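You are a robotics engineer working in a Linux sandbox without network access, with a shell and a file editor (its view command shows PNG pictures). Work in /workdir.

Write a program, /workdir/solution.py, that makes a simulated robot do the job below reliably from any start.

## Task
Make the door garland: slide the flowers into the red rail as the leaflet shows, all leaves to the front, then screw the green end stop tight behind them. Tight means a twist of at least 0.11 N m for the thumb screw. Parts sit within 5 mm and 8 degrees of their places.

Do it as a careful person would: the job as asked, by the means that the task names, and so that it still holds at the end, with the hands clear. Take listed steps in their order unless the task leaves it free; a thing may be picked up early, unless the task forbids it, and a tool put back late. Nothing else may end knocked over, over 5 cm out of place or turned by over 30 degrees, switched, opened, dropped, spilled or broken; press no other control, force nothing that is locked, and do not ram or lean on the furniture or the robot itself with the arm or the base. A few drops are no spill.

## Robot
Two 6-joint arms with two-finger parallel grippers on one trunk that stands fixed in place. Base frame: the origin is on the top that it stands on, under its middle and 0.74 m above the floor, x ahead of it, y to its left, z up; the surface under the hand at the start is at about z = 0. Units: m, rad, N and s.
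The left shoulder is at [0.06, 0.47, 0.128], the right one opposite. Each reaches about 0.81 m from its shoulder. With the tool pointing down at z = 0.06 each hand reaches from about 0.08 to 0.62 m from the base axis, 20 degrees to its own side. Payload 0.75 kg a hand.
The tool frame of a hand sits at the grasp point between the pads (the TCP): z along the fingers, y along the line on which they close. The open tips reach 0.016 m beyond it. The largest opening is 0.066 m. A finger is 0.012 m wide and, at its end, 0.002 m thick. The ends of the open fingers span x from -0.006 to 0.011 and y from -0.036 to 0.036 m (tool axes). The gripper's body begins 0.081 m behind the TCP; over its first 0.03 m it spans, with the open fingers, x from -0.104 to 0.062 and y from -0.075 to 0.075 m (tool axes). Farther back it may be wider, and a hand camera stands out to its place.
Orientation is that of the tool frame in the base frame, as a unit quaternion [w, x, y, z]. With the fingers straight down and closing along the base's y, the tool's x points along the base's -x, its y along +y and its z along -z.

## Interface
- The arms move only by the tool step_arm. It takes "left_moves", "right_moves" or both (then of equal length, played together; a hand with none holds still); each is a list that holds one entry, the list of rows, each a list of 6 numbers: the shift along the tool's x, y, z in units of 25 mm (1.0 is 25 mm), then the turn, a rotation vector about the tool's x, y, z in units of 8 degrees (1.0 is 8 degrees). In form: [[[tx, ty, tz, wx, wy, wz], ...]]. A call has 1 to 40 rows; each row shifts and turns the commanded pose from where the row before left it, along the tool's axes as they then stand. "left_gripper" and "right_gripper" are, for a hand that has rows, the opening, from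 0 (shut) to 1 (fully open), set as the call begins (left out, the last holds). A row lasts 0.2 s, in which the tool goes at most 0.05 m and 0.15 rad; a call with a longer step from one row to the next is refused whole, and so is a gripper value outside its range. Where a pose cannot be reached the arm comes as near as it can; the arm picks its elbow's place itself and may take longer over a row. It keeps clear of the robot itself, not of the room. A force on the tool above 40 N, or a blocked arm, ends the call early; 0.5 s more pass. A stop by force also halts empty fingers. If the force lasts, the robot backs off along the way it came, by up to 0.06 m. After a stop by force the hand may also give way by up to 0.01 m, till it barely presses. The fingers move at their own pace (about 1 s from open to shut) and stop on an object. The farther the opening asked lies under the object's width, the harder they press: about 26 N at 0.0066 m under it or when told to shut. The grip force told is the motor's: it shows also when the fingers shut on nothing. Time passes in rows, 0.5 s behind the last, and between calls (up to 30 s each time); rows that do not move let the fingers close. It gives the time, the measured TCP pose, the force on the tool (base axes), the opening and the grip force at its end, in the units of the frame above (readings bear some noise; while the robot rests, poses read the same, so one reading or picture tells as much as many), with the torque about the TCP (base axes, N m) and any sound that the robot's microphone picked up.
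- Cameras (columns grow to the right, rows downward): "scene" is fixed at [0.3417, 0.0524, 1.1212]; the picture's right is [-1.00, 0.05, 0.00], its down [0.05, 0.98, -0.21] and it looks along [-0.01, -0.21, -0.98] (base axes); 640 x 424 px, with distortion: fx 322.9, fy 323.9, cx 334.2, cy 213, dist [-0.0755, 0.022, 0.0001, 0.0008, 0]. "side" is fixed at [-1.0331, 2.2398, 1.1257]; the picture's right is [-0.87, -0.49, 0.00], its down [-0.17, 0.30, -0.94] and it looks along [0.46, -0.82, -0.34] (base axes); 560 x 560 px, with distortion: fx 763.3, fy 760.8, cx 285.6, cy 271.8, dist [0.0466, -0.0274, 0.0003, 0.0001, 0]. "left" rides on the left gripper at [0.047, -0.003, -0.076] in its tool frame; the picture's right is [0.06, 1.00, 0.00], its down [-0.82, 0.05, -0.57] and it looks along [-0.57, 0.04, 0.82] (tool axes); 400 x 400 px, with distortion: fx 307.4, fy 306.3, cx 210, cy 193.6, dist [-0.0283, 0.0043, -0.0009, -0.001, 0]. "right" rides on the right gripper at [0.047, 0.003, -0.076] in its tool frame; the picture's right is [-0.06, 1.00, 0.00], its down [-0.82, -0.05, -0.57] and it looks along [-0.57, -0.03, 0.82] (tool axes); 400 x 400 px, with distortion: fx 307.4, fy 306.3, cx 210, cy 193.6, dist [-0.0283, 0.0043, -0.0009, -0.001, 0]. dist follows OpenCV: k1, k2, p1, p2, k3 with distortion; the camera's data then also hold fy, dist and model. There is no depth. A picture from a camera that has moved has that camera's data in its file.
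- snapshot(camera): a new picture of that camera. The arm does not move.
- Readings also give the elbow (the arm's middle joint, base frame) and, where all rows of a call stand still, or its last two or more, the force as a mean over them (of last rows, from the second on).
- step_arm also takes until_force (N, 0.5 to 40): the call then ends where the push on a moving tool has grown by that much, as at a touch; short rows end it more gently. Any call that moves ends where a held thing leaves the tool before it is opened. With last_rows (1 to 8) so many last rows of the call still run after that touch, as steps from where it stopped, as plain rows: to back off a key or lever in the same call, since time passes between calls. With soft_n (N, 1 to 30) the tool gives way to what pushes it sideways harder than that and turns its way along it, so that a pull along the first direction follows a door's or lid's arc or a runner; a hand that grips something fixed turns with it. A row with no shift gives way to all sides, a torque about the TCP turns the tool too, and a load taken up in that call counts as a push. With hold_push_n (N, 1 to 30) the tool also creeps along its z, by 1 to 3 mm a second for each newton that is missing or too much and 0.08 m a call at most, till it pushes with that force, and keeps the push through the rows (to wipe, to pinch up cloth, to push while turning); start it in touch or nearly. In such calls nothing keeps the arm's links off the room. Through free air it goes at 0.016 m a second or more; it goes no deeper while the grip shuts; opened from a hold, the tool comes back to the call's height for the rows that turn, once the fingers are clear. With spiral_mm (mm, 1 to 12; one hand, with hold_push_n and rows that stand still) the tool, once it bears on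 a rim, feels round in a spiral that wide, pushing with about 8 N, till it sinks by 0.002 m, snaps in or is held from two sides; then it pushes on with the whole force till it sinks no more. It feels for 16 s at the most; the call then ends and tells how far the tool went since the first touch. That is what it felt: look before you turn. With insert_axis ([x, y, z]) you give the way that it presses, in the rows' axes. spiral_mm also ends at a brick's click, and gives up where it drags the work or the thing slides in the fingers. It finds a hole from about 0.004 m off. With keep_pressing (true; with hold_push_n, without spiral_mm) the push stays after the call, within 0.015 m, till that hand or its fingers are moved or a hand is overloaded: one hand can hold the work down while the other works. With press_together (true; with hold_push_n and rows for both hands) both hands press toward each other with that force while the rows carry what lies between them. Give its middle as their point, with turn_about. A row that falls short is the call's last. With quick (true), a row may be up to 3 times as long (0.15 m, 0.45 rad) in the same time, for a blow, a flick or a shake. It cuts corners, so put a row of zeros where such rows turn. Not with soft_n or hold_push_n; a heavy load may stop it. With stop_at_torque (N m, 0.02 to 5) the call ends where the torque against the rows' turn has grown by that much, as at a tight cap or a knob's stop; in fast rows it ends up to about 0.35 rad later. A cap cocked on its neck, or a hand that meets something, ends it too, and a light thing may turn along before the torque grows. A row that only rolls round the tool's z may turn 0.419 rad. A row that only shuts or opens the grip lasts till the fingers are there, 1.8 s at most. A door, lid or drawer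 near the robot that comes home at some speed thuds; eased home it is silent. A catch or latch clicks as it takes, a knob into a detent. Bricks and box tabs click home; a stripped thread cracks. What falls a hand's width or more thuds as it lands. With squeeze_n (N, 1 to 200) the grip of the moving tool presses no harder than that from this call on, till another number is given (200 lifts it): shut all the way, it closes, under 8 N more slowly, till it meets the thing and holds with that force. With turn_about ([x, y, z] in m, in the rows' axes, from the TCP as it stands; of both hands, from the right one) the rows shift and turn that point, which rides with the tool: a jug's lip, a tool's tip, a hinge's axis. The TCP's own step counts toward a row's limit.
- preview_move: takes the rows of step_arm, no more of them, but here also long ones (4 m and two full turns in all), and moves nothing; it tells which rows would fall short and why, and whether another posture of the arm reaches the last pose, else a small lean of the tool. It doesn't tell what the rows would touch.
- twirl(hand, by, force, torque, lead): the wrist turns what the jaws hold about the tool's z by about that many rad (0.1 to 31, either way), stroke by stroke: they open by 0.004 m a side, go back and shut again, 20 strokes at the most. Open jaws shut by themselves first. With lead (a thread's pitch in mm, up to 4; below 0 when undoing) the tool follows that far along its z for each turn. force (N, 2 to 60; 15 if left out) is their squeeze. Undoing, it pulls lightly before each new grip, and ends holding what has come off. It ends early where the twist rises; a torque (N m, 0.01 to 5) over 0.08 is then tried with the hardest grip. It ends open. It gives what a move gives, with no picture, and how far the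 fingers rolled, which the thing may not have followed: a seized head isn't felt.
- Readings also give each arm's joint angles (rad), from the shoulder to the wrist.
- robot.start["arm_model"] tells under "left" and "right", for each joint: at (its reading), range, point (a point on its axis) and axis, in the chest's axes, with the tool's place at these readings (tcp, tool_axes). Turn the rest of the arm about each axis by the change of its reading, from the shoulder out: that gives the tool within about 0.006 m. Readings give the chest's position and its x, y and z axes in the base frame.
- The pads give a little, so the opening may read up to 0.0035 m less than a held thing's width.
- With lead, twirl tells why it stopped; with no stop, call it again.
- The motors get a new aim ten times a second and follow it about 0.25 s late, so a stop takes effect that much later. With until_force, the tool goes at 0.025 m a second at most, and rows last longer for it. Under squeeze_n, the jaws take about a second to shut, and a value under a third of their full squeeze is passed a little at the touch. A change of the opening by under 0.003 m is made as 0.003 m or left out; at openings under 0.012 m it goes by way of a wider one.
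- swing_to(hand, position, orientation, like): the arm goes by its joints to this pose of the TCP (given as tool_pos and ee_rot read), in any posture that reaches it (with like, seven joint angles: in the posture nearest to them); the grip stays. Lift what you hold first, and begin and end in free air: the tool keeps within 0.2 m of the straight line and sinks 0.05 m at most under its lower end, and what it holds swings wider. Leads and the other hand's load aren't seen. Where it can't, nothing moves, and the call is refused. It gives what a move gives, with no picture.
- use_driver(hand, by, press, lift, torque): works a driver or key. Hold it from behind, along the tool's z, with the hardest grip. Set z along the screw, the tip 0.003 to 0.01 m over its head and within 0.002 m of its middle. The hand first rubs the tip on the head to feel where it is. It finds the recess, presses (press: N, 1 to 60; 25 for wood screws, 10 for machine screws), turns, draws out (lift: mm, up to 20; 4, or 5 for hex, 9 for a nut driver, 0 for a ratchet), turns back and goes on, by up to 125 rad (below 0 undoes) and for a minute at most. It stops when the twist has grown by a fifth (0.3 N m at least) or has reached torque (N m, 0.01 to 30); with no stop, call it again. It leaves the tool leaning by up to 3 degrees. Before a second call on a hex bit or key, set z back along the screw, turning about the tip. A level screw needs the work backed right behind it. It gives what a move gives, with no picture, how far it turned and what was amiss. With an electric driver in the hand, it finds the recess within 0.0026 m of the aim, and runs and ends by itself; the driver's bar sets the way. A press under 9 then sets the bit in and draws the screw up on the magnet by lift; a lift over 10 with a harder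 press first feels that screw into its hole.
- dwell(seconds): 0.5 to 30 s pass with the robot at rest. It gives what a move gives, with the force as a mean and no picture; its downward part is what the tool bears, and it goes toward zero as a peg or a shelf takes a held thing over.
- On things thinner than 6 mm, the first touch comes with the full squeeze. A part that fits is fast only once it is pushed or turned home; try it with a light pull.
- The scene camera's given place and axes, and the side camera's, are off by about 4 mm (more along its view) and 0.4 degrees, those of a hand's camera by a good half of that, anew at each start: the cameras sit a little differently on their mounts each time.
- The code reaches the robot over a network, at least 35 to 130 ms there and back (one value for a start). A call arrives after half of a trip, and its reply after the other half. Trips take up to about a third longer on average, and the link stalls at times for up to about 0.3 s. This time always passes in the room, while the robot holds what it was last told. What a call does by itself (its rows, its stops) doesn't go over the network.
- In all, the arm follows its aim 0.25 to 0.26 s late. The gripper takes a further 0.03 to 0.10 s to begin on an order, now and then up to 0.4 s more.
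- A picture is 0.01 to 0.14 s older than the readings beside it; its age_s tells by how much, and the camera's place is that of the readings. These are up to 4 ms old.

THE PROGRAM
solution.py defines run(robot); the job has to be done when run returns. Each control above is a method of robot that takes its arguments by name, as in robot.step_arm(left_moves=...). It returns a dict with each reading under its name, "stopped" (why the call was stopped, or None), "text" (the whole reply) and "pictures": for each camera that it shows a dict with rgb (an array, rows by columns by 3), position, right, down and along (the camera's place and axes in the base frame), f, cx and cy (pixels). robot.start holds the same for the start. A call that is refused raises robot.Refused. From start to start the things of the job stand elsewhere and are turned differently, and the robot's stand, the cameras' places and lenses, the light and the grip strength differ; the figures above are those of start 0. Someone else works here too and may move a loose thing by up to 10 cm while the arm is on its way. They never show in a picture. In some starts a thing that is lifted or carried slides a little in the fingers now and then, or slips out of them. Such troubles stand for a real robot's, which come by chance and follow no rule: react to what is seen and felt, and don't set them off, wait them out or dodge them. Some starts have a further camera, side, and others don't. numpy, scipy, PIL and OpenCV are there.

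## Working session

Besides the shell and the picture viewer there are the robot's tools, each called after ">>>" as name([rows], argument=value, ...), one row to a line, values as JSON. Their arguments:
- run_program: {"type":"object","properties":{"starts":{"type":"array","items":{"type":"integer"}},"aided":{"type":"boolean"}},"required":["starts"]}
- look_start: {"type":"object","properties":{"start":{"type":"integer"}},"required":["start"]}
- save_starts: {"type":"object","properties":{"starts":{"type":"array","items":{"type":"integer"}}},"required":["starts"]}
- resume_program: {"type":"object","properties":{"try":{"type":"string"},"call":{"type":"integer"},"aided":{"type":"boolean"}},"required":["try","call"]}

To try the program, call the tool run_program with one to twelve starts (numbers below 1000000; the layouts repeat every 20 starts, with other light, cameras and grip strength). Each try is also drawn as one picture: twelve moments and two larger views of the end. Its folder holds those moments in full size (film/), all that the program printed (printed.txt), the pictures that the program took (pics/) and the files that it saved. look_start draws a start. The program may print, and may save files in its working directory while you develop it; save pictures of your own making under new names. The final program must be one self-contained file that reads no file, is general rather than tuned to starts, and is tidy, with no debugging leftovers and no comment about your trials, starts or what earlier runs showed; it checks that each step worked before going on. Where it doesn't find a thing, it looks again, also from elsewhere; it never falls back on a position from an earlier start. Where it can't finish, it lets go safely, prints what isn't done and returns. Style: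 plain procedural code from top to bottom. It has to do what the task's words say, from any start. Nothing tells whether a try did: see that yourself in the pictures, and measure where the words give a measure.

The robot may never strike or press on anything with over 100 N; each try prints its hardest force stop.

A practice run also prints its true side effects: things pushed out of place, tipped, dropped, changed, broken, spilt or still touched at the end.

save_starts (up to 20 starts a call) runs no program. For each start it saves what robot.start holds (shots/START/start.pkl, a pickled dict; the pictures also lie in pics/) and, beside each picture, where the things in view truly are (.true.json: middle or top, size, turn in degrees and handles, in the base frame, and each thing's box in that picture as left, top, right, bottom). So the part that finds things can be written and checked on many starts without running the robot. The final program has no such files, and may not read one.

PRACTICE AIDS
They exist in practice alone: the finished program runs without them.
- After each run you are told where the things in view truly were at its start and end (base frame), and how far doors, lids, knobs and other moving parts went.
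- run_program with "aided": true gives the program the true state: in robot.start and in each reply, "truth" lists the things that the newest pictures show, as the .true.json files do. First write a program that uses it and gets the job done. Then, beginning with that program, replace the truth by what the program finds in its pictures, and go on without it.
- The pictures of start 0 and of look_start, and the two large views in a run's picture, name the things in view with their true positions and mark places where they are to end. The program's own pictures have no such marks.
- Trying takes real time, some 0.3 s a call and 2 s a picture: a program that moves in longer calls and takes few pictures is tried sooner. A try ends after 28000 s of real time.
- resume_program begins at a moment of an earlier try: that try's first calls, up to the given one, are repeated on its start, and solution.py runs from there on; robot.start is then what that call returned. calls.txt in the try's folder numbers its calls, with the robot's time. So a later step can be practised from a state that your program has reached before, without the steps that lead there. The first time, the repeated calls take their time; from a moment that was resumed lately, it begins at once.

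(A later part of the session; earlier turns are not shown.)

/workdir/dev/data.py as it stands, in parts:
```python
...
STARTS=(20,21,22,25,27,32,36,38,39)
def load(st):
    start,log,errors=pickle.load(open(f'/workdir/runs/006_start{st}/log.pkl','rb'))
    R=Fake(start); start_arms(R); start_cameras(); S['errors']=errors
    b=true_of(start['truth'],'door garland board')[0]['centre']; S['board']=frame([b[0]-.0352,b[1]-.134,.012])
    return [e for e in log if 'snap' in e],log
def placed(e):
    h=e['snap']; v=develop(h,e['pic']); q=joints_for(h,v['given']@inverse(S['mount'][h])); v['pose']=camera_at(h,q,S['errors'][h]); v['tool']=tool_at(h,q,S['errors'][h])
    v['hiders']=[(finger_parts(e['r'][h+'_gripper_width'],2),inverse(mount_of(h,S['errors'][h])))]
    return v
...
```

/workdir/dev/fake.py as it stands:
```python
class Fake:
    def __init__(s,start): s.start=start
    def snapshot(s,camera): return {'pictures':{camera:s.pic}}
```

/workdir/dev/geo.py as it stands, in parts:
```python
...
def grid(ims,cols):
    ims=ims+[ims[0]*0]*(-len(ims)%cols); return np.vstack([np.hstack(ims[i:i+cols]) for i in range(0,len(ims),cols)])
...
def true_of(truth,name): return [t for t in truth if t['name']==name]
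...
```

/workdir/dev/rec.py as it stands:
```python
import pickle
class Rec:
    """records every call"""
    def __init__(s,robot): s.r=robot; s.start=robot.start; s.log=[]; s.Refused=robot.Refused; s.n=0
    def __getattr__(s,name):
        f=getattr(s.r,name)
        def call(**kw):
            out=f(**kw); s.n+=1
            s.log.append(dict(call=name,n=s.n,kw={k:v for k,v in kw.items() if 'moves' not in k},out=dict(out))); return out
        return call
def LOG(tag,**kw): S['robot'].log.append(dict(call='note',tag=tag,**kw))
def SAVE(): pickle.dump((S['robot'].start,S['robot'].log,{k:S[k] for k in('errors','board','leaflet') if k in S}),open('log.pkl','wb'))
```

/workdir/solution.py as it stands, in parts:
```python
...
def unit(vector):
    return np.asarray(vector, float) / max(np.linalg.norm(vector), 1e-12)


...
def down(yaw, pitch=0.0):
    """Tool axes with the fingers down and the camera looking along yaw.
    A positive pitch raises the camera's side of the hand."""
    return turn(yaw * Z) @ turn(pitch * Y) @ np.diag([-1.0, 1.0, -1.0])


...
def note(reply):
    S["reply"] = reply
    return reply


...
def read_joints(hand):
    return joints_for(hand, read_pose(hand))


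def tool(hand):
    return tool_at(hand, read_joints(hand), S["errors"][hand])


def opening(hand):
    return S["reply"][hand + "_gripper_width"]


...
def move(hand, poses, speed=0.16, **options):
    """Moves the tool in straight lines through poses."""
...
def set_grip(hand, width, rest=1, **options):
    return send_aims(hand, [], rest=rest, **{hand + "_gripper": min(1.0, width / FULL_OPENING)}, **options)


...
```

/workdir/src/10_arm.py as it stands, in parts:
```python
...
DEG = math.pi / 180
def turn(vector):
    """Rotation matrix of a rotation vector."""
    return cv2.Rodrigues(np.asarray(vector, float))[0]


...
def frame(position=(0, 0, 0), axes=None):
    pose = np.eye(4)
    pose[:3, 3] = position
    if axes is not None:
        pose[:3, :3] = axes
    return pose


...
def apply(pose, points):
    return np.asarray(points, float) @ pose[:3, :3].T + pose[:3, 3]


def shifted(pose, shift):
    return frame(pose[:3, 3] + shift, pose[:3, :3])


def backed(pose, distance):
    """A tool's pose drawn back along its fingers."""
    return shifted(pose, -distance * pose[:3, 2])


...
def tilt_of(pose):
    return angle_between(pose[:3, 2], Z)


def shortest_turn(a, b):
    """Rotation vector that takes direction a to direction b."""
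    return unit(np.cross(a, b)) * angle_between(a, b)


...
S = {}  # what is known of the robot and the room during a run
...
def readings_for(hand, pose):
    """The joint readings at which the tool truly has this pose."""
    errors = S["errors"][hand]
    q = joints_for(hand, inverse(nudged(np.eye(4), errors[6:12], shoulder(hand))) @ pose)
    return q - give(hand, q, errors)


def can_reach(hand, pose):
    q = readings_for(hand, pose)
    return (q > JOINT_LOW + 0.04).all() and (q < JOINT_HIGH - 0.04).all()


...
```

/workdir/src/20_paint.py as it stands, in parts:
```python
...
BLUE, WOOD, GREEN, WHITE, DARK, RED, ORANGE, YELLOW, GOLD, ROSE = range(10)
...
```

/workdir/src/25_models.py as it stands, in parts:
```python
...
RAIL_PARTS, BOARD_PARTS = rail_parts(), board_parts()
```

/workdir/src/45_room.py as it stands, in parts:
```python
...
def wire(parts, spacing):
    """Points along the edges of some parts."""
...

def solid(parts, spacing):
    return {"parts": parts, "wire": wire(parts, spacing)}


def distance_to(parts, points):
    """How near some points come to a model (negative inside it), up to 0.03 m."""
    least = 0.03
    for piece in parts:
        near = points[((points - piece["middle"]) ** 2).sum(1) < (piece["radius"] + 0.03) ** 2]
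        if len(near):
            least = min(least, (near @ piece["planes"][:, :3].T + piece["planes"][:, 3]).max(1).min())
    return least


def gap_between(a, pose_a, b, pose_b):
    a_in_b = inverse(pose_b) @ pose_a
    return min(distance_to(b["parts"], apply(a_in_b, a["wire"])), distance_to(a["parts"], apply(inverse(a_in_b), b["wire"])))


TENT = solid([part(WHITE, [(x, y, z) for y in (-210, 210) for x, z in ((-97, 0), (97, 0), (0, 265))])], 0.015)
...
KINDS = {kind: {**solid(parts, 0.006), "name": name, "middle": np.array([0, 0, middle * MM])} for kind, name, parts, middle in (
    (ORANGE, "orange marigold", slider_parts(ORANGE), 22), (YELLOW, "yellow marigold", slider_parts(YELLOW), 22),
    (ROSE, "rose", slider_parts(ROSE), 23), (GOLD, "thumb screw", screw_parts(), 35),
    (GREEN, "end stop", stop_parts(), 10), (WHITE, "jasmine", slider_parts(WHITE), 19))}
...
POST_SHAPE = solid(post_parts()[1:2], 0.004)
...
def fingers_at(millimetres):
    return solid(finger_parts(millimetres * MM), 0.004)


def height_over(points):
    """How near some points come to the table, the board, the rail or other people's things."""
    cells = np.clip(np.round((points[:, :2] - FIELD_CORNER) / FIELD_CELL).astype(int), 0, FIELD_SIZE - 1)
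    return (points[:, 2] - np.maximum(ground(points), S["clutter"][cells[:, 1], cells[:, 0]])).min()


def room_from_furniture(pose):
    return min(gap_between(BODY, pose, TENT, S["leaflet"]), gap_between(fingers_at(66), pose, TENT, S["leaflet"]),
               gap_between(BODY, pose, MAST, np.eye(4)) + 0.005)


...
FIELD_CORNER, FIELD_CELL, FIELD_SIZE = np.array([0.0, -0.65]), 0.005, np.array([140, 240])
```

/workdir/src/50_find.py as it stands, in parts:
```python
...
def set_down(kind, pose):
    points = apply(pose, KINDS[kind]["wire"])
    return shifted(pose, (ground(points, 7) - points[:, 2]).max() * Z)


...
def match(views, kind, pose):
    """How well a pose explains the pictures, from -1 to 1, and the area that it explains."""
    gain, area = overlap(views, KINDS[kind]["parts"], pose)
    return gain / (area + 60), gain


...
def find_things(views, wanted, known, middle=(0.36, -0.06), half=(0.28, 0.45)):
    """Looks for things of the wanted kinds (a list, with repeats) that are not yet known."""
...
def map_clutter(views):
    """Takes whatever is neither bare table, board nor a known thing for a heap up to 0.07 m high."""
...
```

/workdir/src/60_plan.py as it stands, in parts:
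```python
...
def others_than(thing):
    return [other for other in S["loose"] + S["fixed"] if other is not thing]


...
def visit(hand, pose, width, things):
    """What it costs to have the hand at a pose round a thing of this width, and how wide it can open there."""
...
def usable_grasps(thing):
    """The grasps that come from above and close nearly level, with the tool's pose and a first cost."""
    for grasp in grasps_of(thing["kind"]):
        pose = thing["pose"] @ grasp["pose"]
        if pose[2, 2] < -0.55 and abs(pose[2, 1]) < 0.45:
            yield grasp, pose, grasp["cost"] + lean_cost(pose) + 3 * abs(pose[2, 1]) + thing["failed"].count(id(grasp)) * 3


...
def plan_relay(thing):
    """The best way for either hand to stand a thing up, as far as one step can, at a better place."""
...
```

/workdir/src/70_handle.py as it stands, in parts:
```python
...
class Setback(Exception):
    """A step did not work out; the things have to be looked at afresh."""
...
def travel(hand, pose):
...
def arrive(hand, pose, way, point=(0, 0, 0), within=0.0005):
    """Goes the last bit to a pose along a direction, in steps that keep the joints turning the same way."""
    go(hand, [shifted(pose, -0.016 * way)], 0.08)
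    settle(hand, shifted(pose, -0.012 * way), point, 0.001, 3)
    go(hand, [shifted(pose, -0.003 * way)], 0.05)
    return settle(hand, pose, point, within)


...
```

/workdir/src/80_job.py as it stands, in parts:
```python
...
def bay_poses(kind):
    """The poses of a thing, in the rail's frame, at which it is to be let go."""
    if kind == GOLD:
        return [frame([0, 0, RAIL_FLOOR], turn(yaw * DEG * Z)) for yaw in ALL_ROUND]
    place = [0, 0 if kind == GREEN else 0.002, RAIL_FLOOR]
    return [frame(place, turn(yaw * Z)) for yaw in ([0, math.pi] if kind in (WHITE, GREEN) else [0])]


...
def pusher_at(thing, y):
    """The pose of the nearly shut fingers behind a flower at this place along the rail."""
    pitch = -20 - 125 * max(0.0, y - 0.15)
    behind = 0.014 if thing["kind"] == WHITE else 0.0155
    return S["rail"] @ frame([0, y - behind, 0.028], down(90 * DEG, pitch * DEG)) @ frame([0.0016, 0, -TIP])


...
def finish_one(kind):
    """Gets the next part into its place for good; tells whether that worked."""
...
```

```bash
cd /workdir && cat > dev/p0.py <<'EOF'
exec(open('/workdir/dev/data.py').read())
W={}
for st in STARTS:
    L,log=load(st); lf=true_of(S['robot'].start['truth'],'door garland leaflet')[0]; S['leaflet']=frame([*lf['centre'][:2],0],turn((lf['yaw']+90)*DEG*Z))
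    S.update(loose=[],fixed=[],held=None)
    V=[placed(e) for e in L if e['tag']=='survey']; S['loose']=[{**t,'failed':[]} for t in find_things(V,ORDER+[GREEN,GOLD],[])]; map_clutter(V)
    W[st]={k:S[k] for k in('loose','fixed','held','clutter','board','leaflet','errors','shoulder')}
pickle.dump(W,open('dev/worlds.pkl','wb'))
EOF
cat > dev/p1.py <<'EOF'
exec(open('/workdir/dev/geo.py').read())
import time
W=pickle.load(open('dev/worlds.pkl','rb'))
def plot():
    im=cv2.cvtColor(cv2.resize((S['clutter']/.07*255).astype(np.uint8),None,fx=2.5,fy=2.5,interpolation=cv2.INTER_NEAREST),cv2.COLOR_GRAY2BGR)
    def poly(parts,pose,col=None):
        for p in parts:
            h=cv2.convexHull(((apply(pose,p['points'])[:,:2]-FIELD_CORNER)*500).astype(np.int32))
            if col: cv2.polylines(im,[h],True,col)
            else: cv2.fillConvexPoly(im,h,COLS[p['paint']])
    poly(BOARD_PARTS[:1]+RAIL_PARTS[:1],S['board'],(255,100,0)); poly(TENT['parts'],S['leaflet'],(0,255,255))
    for t in S['loose']+S['fixed']: poly(KINDS[t['kind']]['parts'],t['pose'])
    return im[40:560]
COLS=[(255,80,0),(90,140,190),(0,170,0),(255,255,255),(60,60,60),(200,0,255),(0,120,255),(0,200,160),(0,255,255),(0,0,255)]
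def overview(): return None
def check_places(v): pass
acts=[]
def desc(plan):
    t=plan['thing']; g=plan['grasp']; T=t['pose']@g['pose']
    return f"{plan['hand'][0]}{t['kind']}" + (f"[t{tilt_of(t['pose'])/DEG:.0f}>{tilt_of(plan['goal'])/DEG:.0f} b{g['pitch']/DEG:.0f} w{g['width']*1000:.0f}+{(plan['width']-g['width'])*1000:.0f}]" if tilt_of(t['pose'])>.1 or g['pitch'] or g['askew']>.1 or plan['width']-g['width']<.019 else '')
def take(plan): return True
def seat(plan): acts.append(desc(plan)); plan['thing']['pose']=plan['goal']
def relay(thing):
    plan=plan_relay(thing)
    if not plan: raise Setback('no relay %d'%thing['kind'])
    acts.append('~'+desc(plan)); g=plan['goal']
    if tilt_of(g)<30*DEG: g=set_down(thing['kind'],frame(g[:3,3],turn(shortest_turn(g[:3,2],Z))@g[:3,:3]))
    thing['pose']=g
def slide_home(t):
    end=LAST_PLACE-FOOT_LENGTH*len(S['fixed'])
    for y in np.arange(-.014,end+.003,.01):
        if not can_reach('right',pusher_at(t,y)): acts.append(f'!push{y:.2f}'); break
    if not can_reach('right',shifted(pusher_at(t,end-.04),.06*Z)): acts.append('!back')
    t['pose']=shifted(t['pose'],(end-.002)*Y); return True
def recover(): raise RuntimeError
ims=[]
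for st in [int(a) for a in sys.argv[1:]] or W:
    S.update(W[st]); S['rail']=S['board']; S['stale']=False; acts.clear(); t0=time.time(); ims.append(plot())
    try:
        for k in ORDER+[GREEN,GOLD]: finish_one(k)
    except RuntimeError: acts.append('FAIL')
    print(st,f'{time.time()-t0:.0f}s',*acts)
cv2.imwrite('v/m.png',grid(ims,5))
EOF
python dev/p0.py && python dev/p1.py
```

```text
20 3s ~r3 r6 r3 r7[t0>0 b0 w31+12] r3 ~l9 r9 ~l3[t0>0 b0 w28+20] r3 r7[t0>0 b-25 w31+20] ~l3[t77>0 b-40 w28+20] r3 r6 r2 r8[t89>0 b35 w24+12]
21 4s ~r7 r6 r3 r7 r3[t0>0 b15 w28+20] ~l9[t0>0 b25 w31+20] r9 ~r3[t0>0 b-30 w28+20] r3 r7[t0>0 b-25 w31+20] ~l3 r3 ~r6[t136>47 b85 w31+20] r6[t47>0 b-25 w31+20] r2[t0>0 b25 w20+12] r8
22 3s ~r7 r6 ~l3 r3 r7 ~l3 r3 ~l9 r9 ~l3 r3 r7[t0>0 b20 w31+20] ~r3[t78>0 b-40 w28+20] r3 r6 r2 ~r8[t90>90 b-90 w14+20] r8[t90>0 b-50 w24+20]
25 3s ~r3 r6 r3 r7[t23>0 b10 w31+20] r3 ~l9 r9 r3[t0>0 b5 w28+20] r7[t0>0 b25 w31+20] ~l3 r3 r6[t0>0 b25 w31+20] r2 ~r8[t89>90 b90 w14+20] r8[t90>0 b-50 w24+20]
27 3s r6 r3 r7 ~l3[t0>0 b5 w28+20] r3 ~l9[t0>0 b15 w31+20] r9 ~l3 r3 r7[t0>0 b-25 w31+20] ~l3[t0>0 b5 w28+20] r3 r6[t10>0 b5 w31+20] r2[t0>0 b25 w20+12] r8
32 3s r6 r3 r7 r3[t0>0 b-15 w28+20] ~l9 r9 ~l3 r3 r7[t0>0 b25 w31+20] ~l3[t178>90 b-140 w20+20] ~r3[t90>17 b55 w28+20] r3 r6 r2 r8[t89>0 b40 w24+20]
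36 2s ~r7[t16>0 b-10 w31+20] ~r3 r6 r3 r7 r3 r9[t0>0 b-10 w31+20] r3 r7 ~l3 r3 r6[t0>0 b15 w31+20] r2[t0>0 b25 w20+12] r8
38 3s r6[t16>0 b0 w31+20] r3[t0>0 b20 w28+20] r7[t0>0 b5 w31+20] ~r3[t105>25 b-75 w28+20] r3 ~l9 r9 ~l3[t74>0 b-45 w28+20] r3 r7[t0>0 b-20 w31+20] ~l3[t84>62 b100 w28+20] ~r3[t62>0 b30 w28+20] r3 r6 r2 r8[t90>0 b55 w24+20]
39 3s r6[t0>0 b5 w31+20] r3 r7[t0>0 b-5 w31+20] r3 ~l9 r9 ~l3[t0>0 b25 w28+20] r3 ~r7[t163>75 b-125 w31+20] r7[t75>0 b25 w31+20] ~l3 r3 r6[t0>0 b15 w31+20] r2[t0>0 b25 w20+12] r8
```

View /workdir/v/m.png

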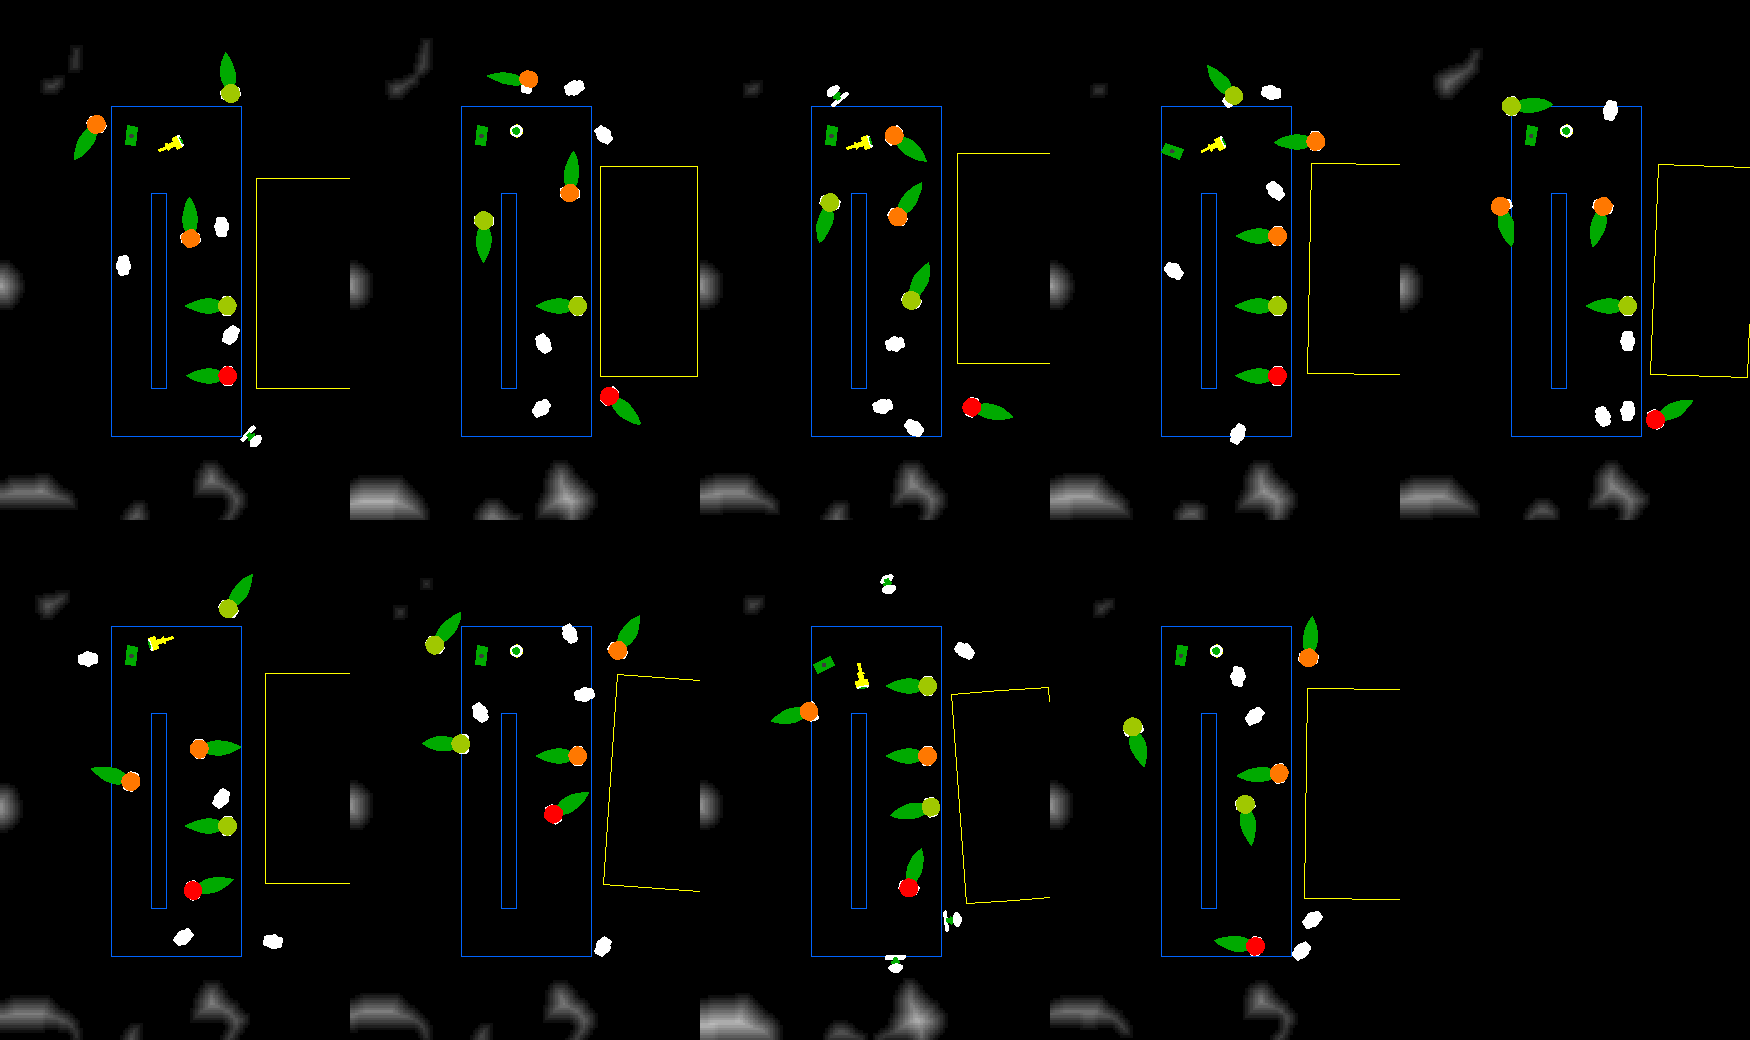

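```bash
cd /workdir
cat > dev/p2.py <<'EOF'
exec(open('/workdir/dev/geo.py').read())
W=pickle.load(open('dev/worlds.pkl','rb')); S.update(W[39]); th=[t for t in S['loose'] if t['kind']==GREEN][0]
for g,pose,c in usable_grasps(th):
    if round(g['pitch']/DEG) in (0,25) and not g['cost']: print(round(g['pitch']/DEG),np.round(readings_for('right',pose),2),visit('right',pose,g['width'],others_than(th)),[visit('right',S['board']@p@g['pose'],g['width'],others_than(th)) for p in bay_poses(GREEN)])
EOF
python dev/p2.py
```

```text
0 [ 0.66 -0.08  2.35  0.12  0.87 -1.06] (np.float64(2.5271307717240816), 0.0398) [(0.0, 0.0398), (0.0, 0.0398)]
25 [ 0.9   0.13  2.17 -0.21  1.18 -0.64] (1.0, 0.0318) [(0.0, 0.0398), (np.float64(2.8408639270513847), 0.0398)]
0 [ 0.64 -0.09  2.36  0.12  0.87  2.06] (np.float64(2.863373133797717), 0.0398) [(0.0, 0.0398), (0.0, 0.0398)]
25 [ 0.3  -0.12  2.5   0.75  0.79  1.26] (np.float64(2.8661785800671775), 0.0398) [(np.float64(2.8408639270513847), 0.0398), (0.0, 0.0398)]
```

```bash
cd /workdir && cat >> dev/p2.py <<'EOF'
g,pose,c=[e for e in usable_grasps(th) if e[0]['pitch']==0][0]
f=fingers_at(40); print(th['pose'][:3,3],height_over(apply(pose,f['wire'])),room_from_furniture(pose),[(t['kind'],round(gap_between(f,pose,KINDS[t['kind']],t['pose']),4)) for t in others_than(th)],gap_between(f,pose,POST_SHAPE,S['board']))
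print([(t['pose'][:3,3]) for t in S['loose'] if t['kind']==GOLD])
EOF
python dev/p2.py | tail -2
```

```text
[ 0.263 -0.299  0.012] 0.008005611436723278 0.03 [(6, 0.03), (6, 0.03), (7, 0.03), (7, 0.03), (9, 0.03), (8, np.float64(0.0022)), (3, 0.03), (3, 0.03), (3, 0.03), (3, 0.03)] 0.023270547593407076
[array([ 0.333, -0.308,  0.016])]
```

```bash
cd /workdir && python - <<'EOF'
p='src/45_room.py'; s=open(p).read()
s=s.replace('''def solid(parts, spacing):
    return {"parts": parts, "wire": wire(parts, spacing)}
''','''def solid(parts, spacing):
    """A model for judging distances: its edges as points, and planes that touch each part from all sides."""
    ways = np.array([unit(np.subtract(way, 1)) for way in np.ndindex(3, 3, 3) if way != (1, 1, 1)])
    parts = [{**piece, "bounds": np.vstack([piece["planes"], np.column_stack([ways, -(piece["points"] @ ways.T).max(0)])])}
             for piece in parts]
    return {"parts": parts, "wire": wire(parts, spacing)}
''')
s=s.replace('''(near @ piece["planes"][:, :3].T + piece["planes"][:, 3]).max(1).min())''','''(near @ piece["bounds"][:, :3].T + piece["bounds"][:, 3]).max(1).min())''')
open(p,'w').write(s)
EOF
python dev/p1.py 21 39 38 22
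cat > dev/t_screw.py <<'EOF'
_run=run
def tighten(screw):
    h='right'; R=S['robot']
    def where(tag):
        s=R.snapshot(camera=h); t=[t for t in s.get('truth') or [] if 'screw' in t['name']]; print(tag,[(t['centre'],t['yaw'],t['tilt']) for t in t])
    where('set')
    axis=S['rail']@frame([0,0,0]); z=apply(screw['pose'],[0,0,.0357])[2]
    pose=frame([*axis[:2,3],z+TIP],down(90*DEG))
    set_grip(h,.04,rest=0); travel(h,backed(pose,HOVER)); arrive(h,pose,-Z,(0,0,TIP))
    for k in range(5):
        r=note(R.twirl(hand=h,by=6.28,force=15,torque=.16,lead=1.0)); print(r['text'][:260].replace('\n',' ')); where('tw'); print(np.round((tool(h)[:3,3]-pose[:3,3])*1000,1),opening(h),np.round(read_joints(h)[5],2))
    S['aim'][h]=read_joints(h); move(h,[shifted(tool(h),.05*Z)]); where('end')
    return True
def run(robot):
    ORDER.clear()
    try: _run(Rec(robot))
    finally: SAVE()
EOF
cat src/*.py dev/rec.py dev/t_screw.py > solution.py
```

```text
21 4s ~r7 r6 r3 r7 r3[t0>0 b10 w28+20] ~l9[t0>0 b25 w31+20] r9 ~r3[t0>0 b-30 w28+20] r3 r7[t0>0 b25 w31+20] ~l3 r3 ~r6[t136>47 b85 w31+20] r6[t47>0 b25 w31+20] r2 r8
39 3s r6[t0>0 b-5 w31+20] r3 r7[t0>0 b-5 w31+20] r3 ~l9 r9 ~l3[t0>0 b25 w28+20] r3 ~r7[t163>75 b-125 w31+20] r7[t75>0 b25 w31+20] ~l3 r3 r6[t0>0 b15 w31+20] r2 r8
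38 3s r6[t16>0 b0 w31+20] r3[t0>0 b20 w28+20] r7[t0>0 b5 w31+20] ~r3[t105>25 b-75 w28+20] r3 ~l9 r9 ~l3[t74>0 b-45 w28+20] r3 r7[t0>0 b-20 w31+20] ~l3[t84>62 b100 w28+20] ~r3[t62>0 b30 w28+20] r3 r6 r2 r8[t90>0 b55 w24+20]
22 3s ~r7 r6 ~l3 r3 r7 ~l3 r3 ~l9 r9 ~l3 r3 r7[t0>0 b20 w31+20] ~r3[t78>0 b-40 w28+20] r3 r6 r2 ~r8[t90>90 b-90 w14+20] r8[t90>0 b-50 w24+20]
```

>>> run_program(starts=[39], aided=true)

```text
start 39: the program ran to its end; ended at 1074 s after 515 calls; force stops 0; side effects: none; picture: runs/008_start39/film.png
truly, at the start (base frame, m): marigold slider middle [0.52, -0.326, 0.017], turned 6.0 degrees; jasmine slider middle [0.524, 0.229, 0.016], turned -37.0 degrees; marigold slider middle [0.395, 0.03, 0.029], turned 171.0 degrees; jasmine slider middle [0.409, -0.178, 0.028], turned 139.0 degrees; rose slider middle [0.378, 0.278, 0.029], turned -83.0 degrees; jasmine slider middle [0.376, -0.257, 0.028], turned 92.0 degrees; marigold slider middle [0.174, -0.125, 0.01], turned -16.0 degrees; jasmine slider middle [0.502, 0.291, 0.016], turned 131.0 degrees; marigold slider middle [0.425, -0.061, 0.029], turned -93.0 degrees; end stop middle [0.263, -0.298, 0.02], turned -82.0 degrees; thumb screw middle [0.333, -0.308, 0.04], turned 90.0 degrees; garland rail middle [0.324, 0.012, 0.019], turned -90.0 degrees; door garland board middle [0.353, -0.028, 0.017], turned -90.0 degrees; door garland leaflet middle [0.609, -0.022, 0.133], turned -89.0 degrees
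truly, at the end (base frame, m): marigold slider middle [0.52, -0.326, 0.017], turned 6.0 degrees; jasmine slider middle [0.524, 0.229, 0.016], turned -37.0 degrees; marigold slider middle [0.395, 0.03, 0.029], turned 171.0 degrees; jasmine slider middle [0.409, -0.178, 0.028], turned 139.0 degrees; rose slider middle [0.378, 0.278, 0.029], turned -83.0 degrees; jasmine slider middle [0.376, -0.257, 0.028], turned 92.0 degrees; marigold slider middle [0.174, -0.125, 0.01], turned -16.0 degrees; jasmine slider middle [0.502, 0.291, 0.016], turned 131.0 degrees; marigold slider middle [0.429, -0.059, 0.029], turned -100.0 degrees; end stop middle [0.318, -0.163, 0.026], turned 91.0 degrees; thumb screw middle [0.318, -0.163, 0.041], turned 108.0 degrees; silk kerchief middle [0.362, 0.459, 0.026], its own corners [[0.254, 0.44, 0.064], [0.275, 0.555, 0.0], [0.502, 0.421, 0.001], [0.413, 0.335, 0.036]], 27% lying open; red tape gun middle [0.361, 0.663, 0.029], turned 2.0 degrees; garland rail middle [0.325, 0.012, 0.019], turned -90.0 degrees; door garland board middle [0.353, -0.028, 0.017], turned -90.0 degrees
Setback: the end stop is not to be seen in the fingers
Setback: the end stop is not where it was
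Setback: the end stop is not to be seen in the fingers
Setback: the end stop is not to be seen in the fingers
Setback: the thumb screw is not where it was
Setback: the thumb screw is not where it was
set [([0.318, -0.162, 0.042], 66.0, 0)]
time_s: 858.6 left_tool_pos: [0.2006, 0.3609, 0.2604] left_ee_rot: [-0.078, 0.236, 0.967, 0.056] left_contact_force: [6.8, -7.4, 4.3] left_wrist_torque: [-0.15, -0.31, -0.03] left_gripper_width: 0.066 left_finger_force: 0.1 left_joint angles: [0.696, -0.469, 0
tw [([0.319, -0.163, 0.042], -124.0, 1)]
[ 1.2 -1.1  1.1] 0.0238 3.04
time_s: 928.5 left_tool_pos: [0.2005, 0.361, 0.2603] left_ee_rot: [-0.078, 0.236, 0.967, 0.056] left_contact_force: [6.4, -6.9, 4.2] left_mean force: [6.73, -6.32, 4.03] left_wrist_torque: [-0.14, -0.33, -0.02] left_gripper_width: 0.066 left_finger_force: 0.1 
tw [([0.317, -0.162, 0.042], 139.0, 0)]
[ -0.3   3.1 -22.4] 0.066 3.05
time_s: 946.2 left_tool_pos: [0.2005, 0.361, 0.2603] left_ee_rot: [-0.078, 0.236, 0.967, 0.056] left_contact_force: [6.8, -5.9, 3.8] left_mean force: [6.26, -6.37, 3.87] left_wrist_torque: [-0.11, -0.34, -0.03] left_gripper_width: 0.066 left_finger_force: 0.1 
tw [([0.317, -0.163, 0.042], 140.0, 0)]
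[  3.8   4.5 -20.9] 0.0205 3.04
time_s: 1018.1 left_tool_pos: [0.2004, 0.3611, 0.2602] left_ee_rot: [-0.078, 0.236, 0.967, 0.056] left_contact_force: [6.2, -5.8, 3.3] left_mean force: [6.13, -5.97, 3.86] left_wrist_torque: [-0.19, -0.29, -0.01] left_gripper_width: 0.066 left_finger_force: 0.
tw [([0.318, -0.163, 0.041], 108.0, 0)]
[  2.1  15.  -34.8] 0.0658 2.07
time_s: 1065.2 left_tool_pos: [0.2004, 0.3611, 0.2602] left_ee_rot: [-0.078, 0.236, 0.967, 0.056] left_contact_force: [0.7, -2.2, 1.0] left_mean force: [0.38, -0.69, 0.96] left_wrist_torque: [-0.04, -0.05, 0.02] left_gripper_width: 0.066 left_finger_force: 0.1
tw [([0.318, -0.163, 0.041], 108.0, 0)]
[ -0.2  20.6 -40.2] 0.066 2.5
end [([0.318, -0.163, 0.041], 108.0, 0)]
```

```bash
cd /workdir && python - <<'EOF'
import pickle,re
start,log,X=pickle.load(open('runs/008_start39/log.pkl','rb'))
for e in log:
    if e['call']=='twirl':
        o=e['out']; print(e['n'],{k:v for k,v in o.items() if not k.startswith(('left','chest')) and k not in('text','pictures','truth')}); print('   ',[l for l in o['text'].split('\n') if not re.match(r'(left_|right_|chest|time_s)',l)])
EOF
ls runs/008_start39 | head; tail -3 runs/008_start39/calls.txt | cut -c1-200
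```

```text
502 {'stopped': 'the arm has no room for the strokes', 'time_s': 858.6, 'right_tool_pos': [0.3152, -0.164, 0.0773], 'right_ee_rot': [-0.062, 0.911, 0.407, -0.028], 'right_contact_force': [4.7, 6.6, 7.0], 'right_wrist_torque': [-0.34, 0.08, 0.2], 'right_gripper_width': 0.0238, 'right_finger_force': 12.6, 'right_joint angles': [0.808, 0.237, 0.0, 1.784, 0.15, 1.129, 3.046], 'right_elbow': [0.1491, -0.377, 0.406], 'fingers rolled': 3.368, 'strokes': 5}
    ['fingers rolled: 3.368', 'strokes: 5', 'stopped: the arm has no room for the strokes']
504 {'stopped': None, 'time_s': 928.5, 'right_tool_pos': [0.3144, -0.1595, 0.0542], 'right_ee_rot': [-0.069, 0.915, 0.397, -0.033], 'right_contact_force': [-0.2, -0.9, 3.8], 'right_mean force': [0.29, -0.27, 3.89], 'right_wrist_torque': [0.03, 0.09, 0.14], 'right_gripper_width': 0.066, 'right_finger_force': 0.1, 'right_joint angles': [0.808, 0.283, 0.0, 1.805, 0.175, 1.068, 3.046], 'right_elbow': [0.157, -0.3679, 0.4], 'fingers rolled': 1.728, 'strokes': 3}
    ['fingers rolled: 1.728', 'strokes: 3']
506 {'stopped': 'the grip shut on nothing', 'time_s': 946.2, 'right_tool_pos': [0.3186, -0.1582, 0.0557], 'right_ee_rot': [-0.073, 0.916, 0.393, -0.029], 'right_contact_force': [0.5, -0.4, 2.1], 'right_mean force': [0.62, -0.2, 2.81], 'right_wrist_torque': [0.12, -0.1, -0.02], 'right_gripper_width': 0.0205, 'right_finger_force': 13.6, 'right_joint angles': [0.801, 0.284, 0.0, 1.796, 0.182, 1.065, 3.044], 'right_elbow': [0.158, -0.369, 0.399], 'fingers rolled': 0.0, 'strokes': 0}
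    ['fingers rolled: 0.0', 'strokes: 0', 'stopped: the grip shut on nothing']
508 {'stopped': 'the twist at the wrist rose to the torque asked for', 'time_s': 1018.1, 'right_tool_pos': [0.3177, -0.1476, 0.0423], 'right_ee_rot': [-0.088, 0.631, 0.771, 0.017], 'right_contact_force': [2.5, 1.2, 1.0], 'right_mean force': [1.65, 1.88, 0.04], 'right_wrist_torque': [0.0, 0.05, -0.04], 'right_gripper_width': 0.0658, 'right_finger_force': 0.0, 'right_joint angles': [0.812, 0.318, 0.0, 1.798, 0.211, 1.014, 2.072], 'right_elbow': [0.164, -0.3609, 0.3943], 'fingers rolled': 0.803, 'strokes': 4}
    ['fingers rolled: 0.803', 'strokes: 4', 'stopped: the twist at the wrist rose to the torque asked for']
510 {'stopped': 'the twist at the wrist rose to the torque asked for', 'time_s': 1065.2, 'right_tool_pos': [0.3155, -0.142, 0.0371], 'right_ee_rot': [-0.091, 0.777, 0.622, -0.004], 'right_contact_force': [3.1, 3.8, 1.9], 'right_mean force': [0.52, 1.41, 1.55], 'right_wrist_torque': [-0.22, 0.28, 0.0], 'right_gripper_width': 0.066, 'right_finger_force': 0.0, 'right_joint angles': [0.822, 0.337, 0.0, 1.789, 0.216, 1.009, 2.498], 'right_elbow': [0.166, -0.3561, 0.3909], 'fingers rolled': 0.192, 'strokes': 2}
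    ['fingers rolled: 0.192', 'strokes: 2', 'stopped: the twist at the wrist rose to the torque asked for']
calls.txt
film
film.png
log.pkl
pics
printed.txt
solution.py
513 1066.7 s snapshot
514 1067.9 s step_arm
515 1073.7 s step_arm
```

```bash
cd /workdir && cat > dev/lv.py <<'EOF'
# log viewer: lv.py run [text a b | pics n1 n2 ... | range a b]
import pickle,sys,re,cv2,numpy as np
start,log,X=pickle.load(open(f'/workdir/runs/{sys.argv[1]}/log.pkl','rb')); mode=sys.argv[2]; A=[int(a) for a in sys.argv[3:]]
def grid(ims,cols):
    ims=ims+[ims[0]*0]*(-len(ims)%cols); return np.vstack([np.hstack(ims[i:i+cols]) for i in range(0,len(ims),cols)])
if mode=='text':
    n=0
    for e in log:
        n=e.get('n',n)
        if not A[0]<=n<=A[1]: continue
        if e['call']=='note': print('   #',e['tag'],{k:(np.round(v,4).tolist() if isinstance(v,(np.ndarray,float)) else v) for k,v in e.items() if k not in('call','tag')})
        elif e['call']=='snapshot': print(n,'snap',e['kw']['camera'])
        else:
            o=e['out']; h=e.get('hand') or 'right'
            print(n,e['call'][:4],h[0],e.get('rows',''),*[f'{k[-7:]}={round(v,3)}' for k,v in e['kw'].items() if isinstance(v,(int,float))],o[h+'_tool_pos'],o[h+'_gripper_width'],o[h+'_finger_force'],o[h+'_contact_force'],o['stopped'] or '',o.get('sound',''))
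else:
    E=[e for e in log if e['call']=='snapshot' and (e['n'] in A if mode=='pics' else A[0]<=e['n']<=A[1] and e['kw']['camera']!='scene')]; ims=[]
    size=400 if len(E)<=4 else 300 if len(E)<=10 else 240
    for e in E[:24]:
        im=cv2.resize((255*(e['out']['pictures'][e['kw']['camera']]['rgb'][:,:,::-1]/255.)**.75).astype(np.uint8),(size,size),interpolation=cv2.INTER_AREA); cv2.putText(im,str(e['n']),(3,16),0,.55,(0,255,255),2); ims.append(im)
    cv2.imwrite('/workdir/v/m.png',grid(ims,min(len(ims),{400:4,300:5,240:6}[size]))); print([e['n'] for e in E])
EOF
python - <<'EOF'
import pickle,re
start,log,X=pickle.load(open('/workdir/runs/008_start39/log.pkl','rb'))
print([t for t in log[-2]['out'].get('truth') or log[-3]['out']['truth'] if 'screw' in t['name']])
print([(e['n'],e['kw']['camera'][0]) for e in log if e['call']=='snapshot' and e['kw']['camera']!='left'])
print(set(k for e in log for k in e['out']))
EOF
python dev/lv.py 008_start39 range 440 515
```

```text
[{'name': 'thumb screw', 'centre': [0.318, -0.163, 0.041], 'size': [0.025, 0.025, 0.049], 'yaw': 108.0, 'tilt': 0, 'foot_top_z': [0.017, 0.066]}]
[(3, 's'), (16, 'r'), (18, 'r'), (20, 'r'), (22, 'r'), (24, 'r'), (26, 'r'), (28, 'r'), (30, 'r'), (31, 's'), (33, 'r'), (43, 'r'), (52, 'r'), (68, 'r'), (70, 'r'), (72, 'r'), (74, 'r'), (76, 'r'), (78, 'r'), (80, 'r'), (82, 'r'), (83, 's'), (85, 'r'), (87, 'r'), (89, 'r'), (91, 'r'), (107, 'r'), (109, 'r'), (111, 'r'), (113, 'r'), (115, 'r'), (117, 'r'), (119, 'r'), (121, 'r'), (122, 's'), (124, 'r'), (132, 'r'), (141, 'r'), (157, 'r'), (159, 'r'), (161, 'r'), (163, 'r'), (165, 'r'), (167, 'r'), (169, 'r'), (171, 'r'), (172, 's'), (174, 'r'), (182, 'r'), (191, 'r'), (207, 'r'), (209, 'r'), (211, 'r'), (213, 'r'), (215, 'r'), (217, 'r'), (219, 'r'), (221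, 'r'), (222, 's'), (224, 'r'), (236, 'r'), (243, 'r'), (250, 'r'), (264, 'r'), (266, 'r'), (268, 'r'), (270, 'r'), (271, 's'), (273, 'r'), (285, 'r'), (292, 'r'), (305, 'r'), (306, 's'), (307, 's'), (309, 'r'), (321, 'r'), (328, 'r'), (331, 'r'), (347, 'r'), (349, 'r'), (351, 'r'), (353, 'r'), (369, 'r'), (371, 'r'), (373, 'r'), (375, 'r'), (377, 'r'), (379, 'r'), (381, 'r'), (383, 'r'), (384, 's'), (386, 'r'), (395, 'r'), (400, 'r'), (404, 'r'), (422, 'r'), (424, 'r'), (426, 'r'), (428, 'r'), (444, 'r'), (446, 'r'), (448, 'r'), (450, 'r'), (452, 'r'), (454, 'r'), (456, 'r'), (458, 'r'), (459, 's'), (461, 'r'), (469, 'r'), (476, 'r'), (494, 'r'), (495, 's'), (496, 'r'), (503, 'r'), (505, 'r'), (507, 'r'), (509, 'r'), (511, 'r'), (513, 'r')]
{'time_s', 'left_wrist_torque', 'strokes', 'right_wrist_torque', 'fingers rolled', 'pictures', 'taken', 'left_finger_force', 'left_joint angles', "right joints allow a turn about the tool's z of", 'truth', 'chest axes', 'right_gripper_width', "left joints allow a turn about the tool's z of", 'left_mean force', 'right_joint angles', 'chest position', 'right_tool_pos', 'stopped', 'left_ee_rot', 'left_contact_force', 'left_gripper_width', 'left_elbow', 'right_elbow', 'right_finger_force', 'right_ee_rot', 'right_mean force', 'right_contact_force', 'text', 'left_tool_pos'}
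[441, 444, 446, 448, 450, 452, 454, 456, 458, 461, 469, 476, 494, 496, 503, 505, 507, 509, 511, 513]
```

```bash
cd /workdir && python dev/lv.py 008_start39 pics 33 43 52 85 87 141 191 243 250 264 285 305 321 331 347 400 404 476 494 503 505 507 509 511
```

```text
[33, 43, 52, 85, 87, 141, 191, 243, 250, 264, 285, 305, 321, 331, 347, 400, 404, 476, 494, 503, 505, 507, 509, 511]
```

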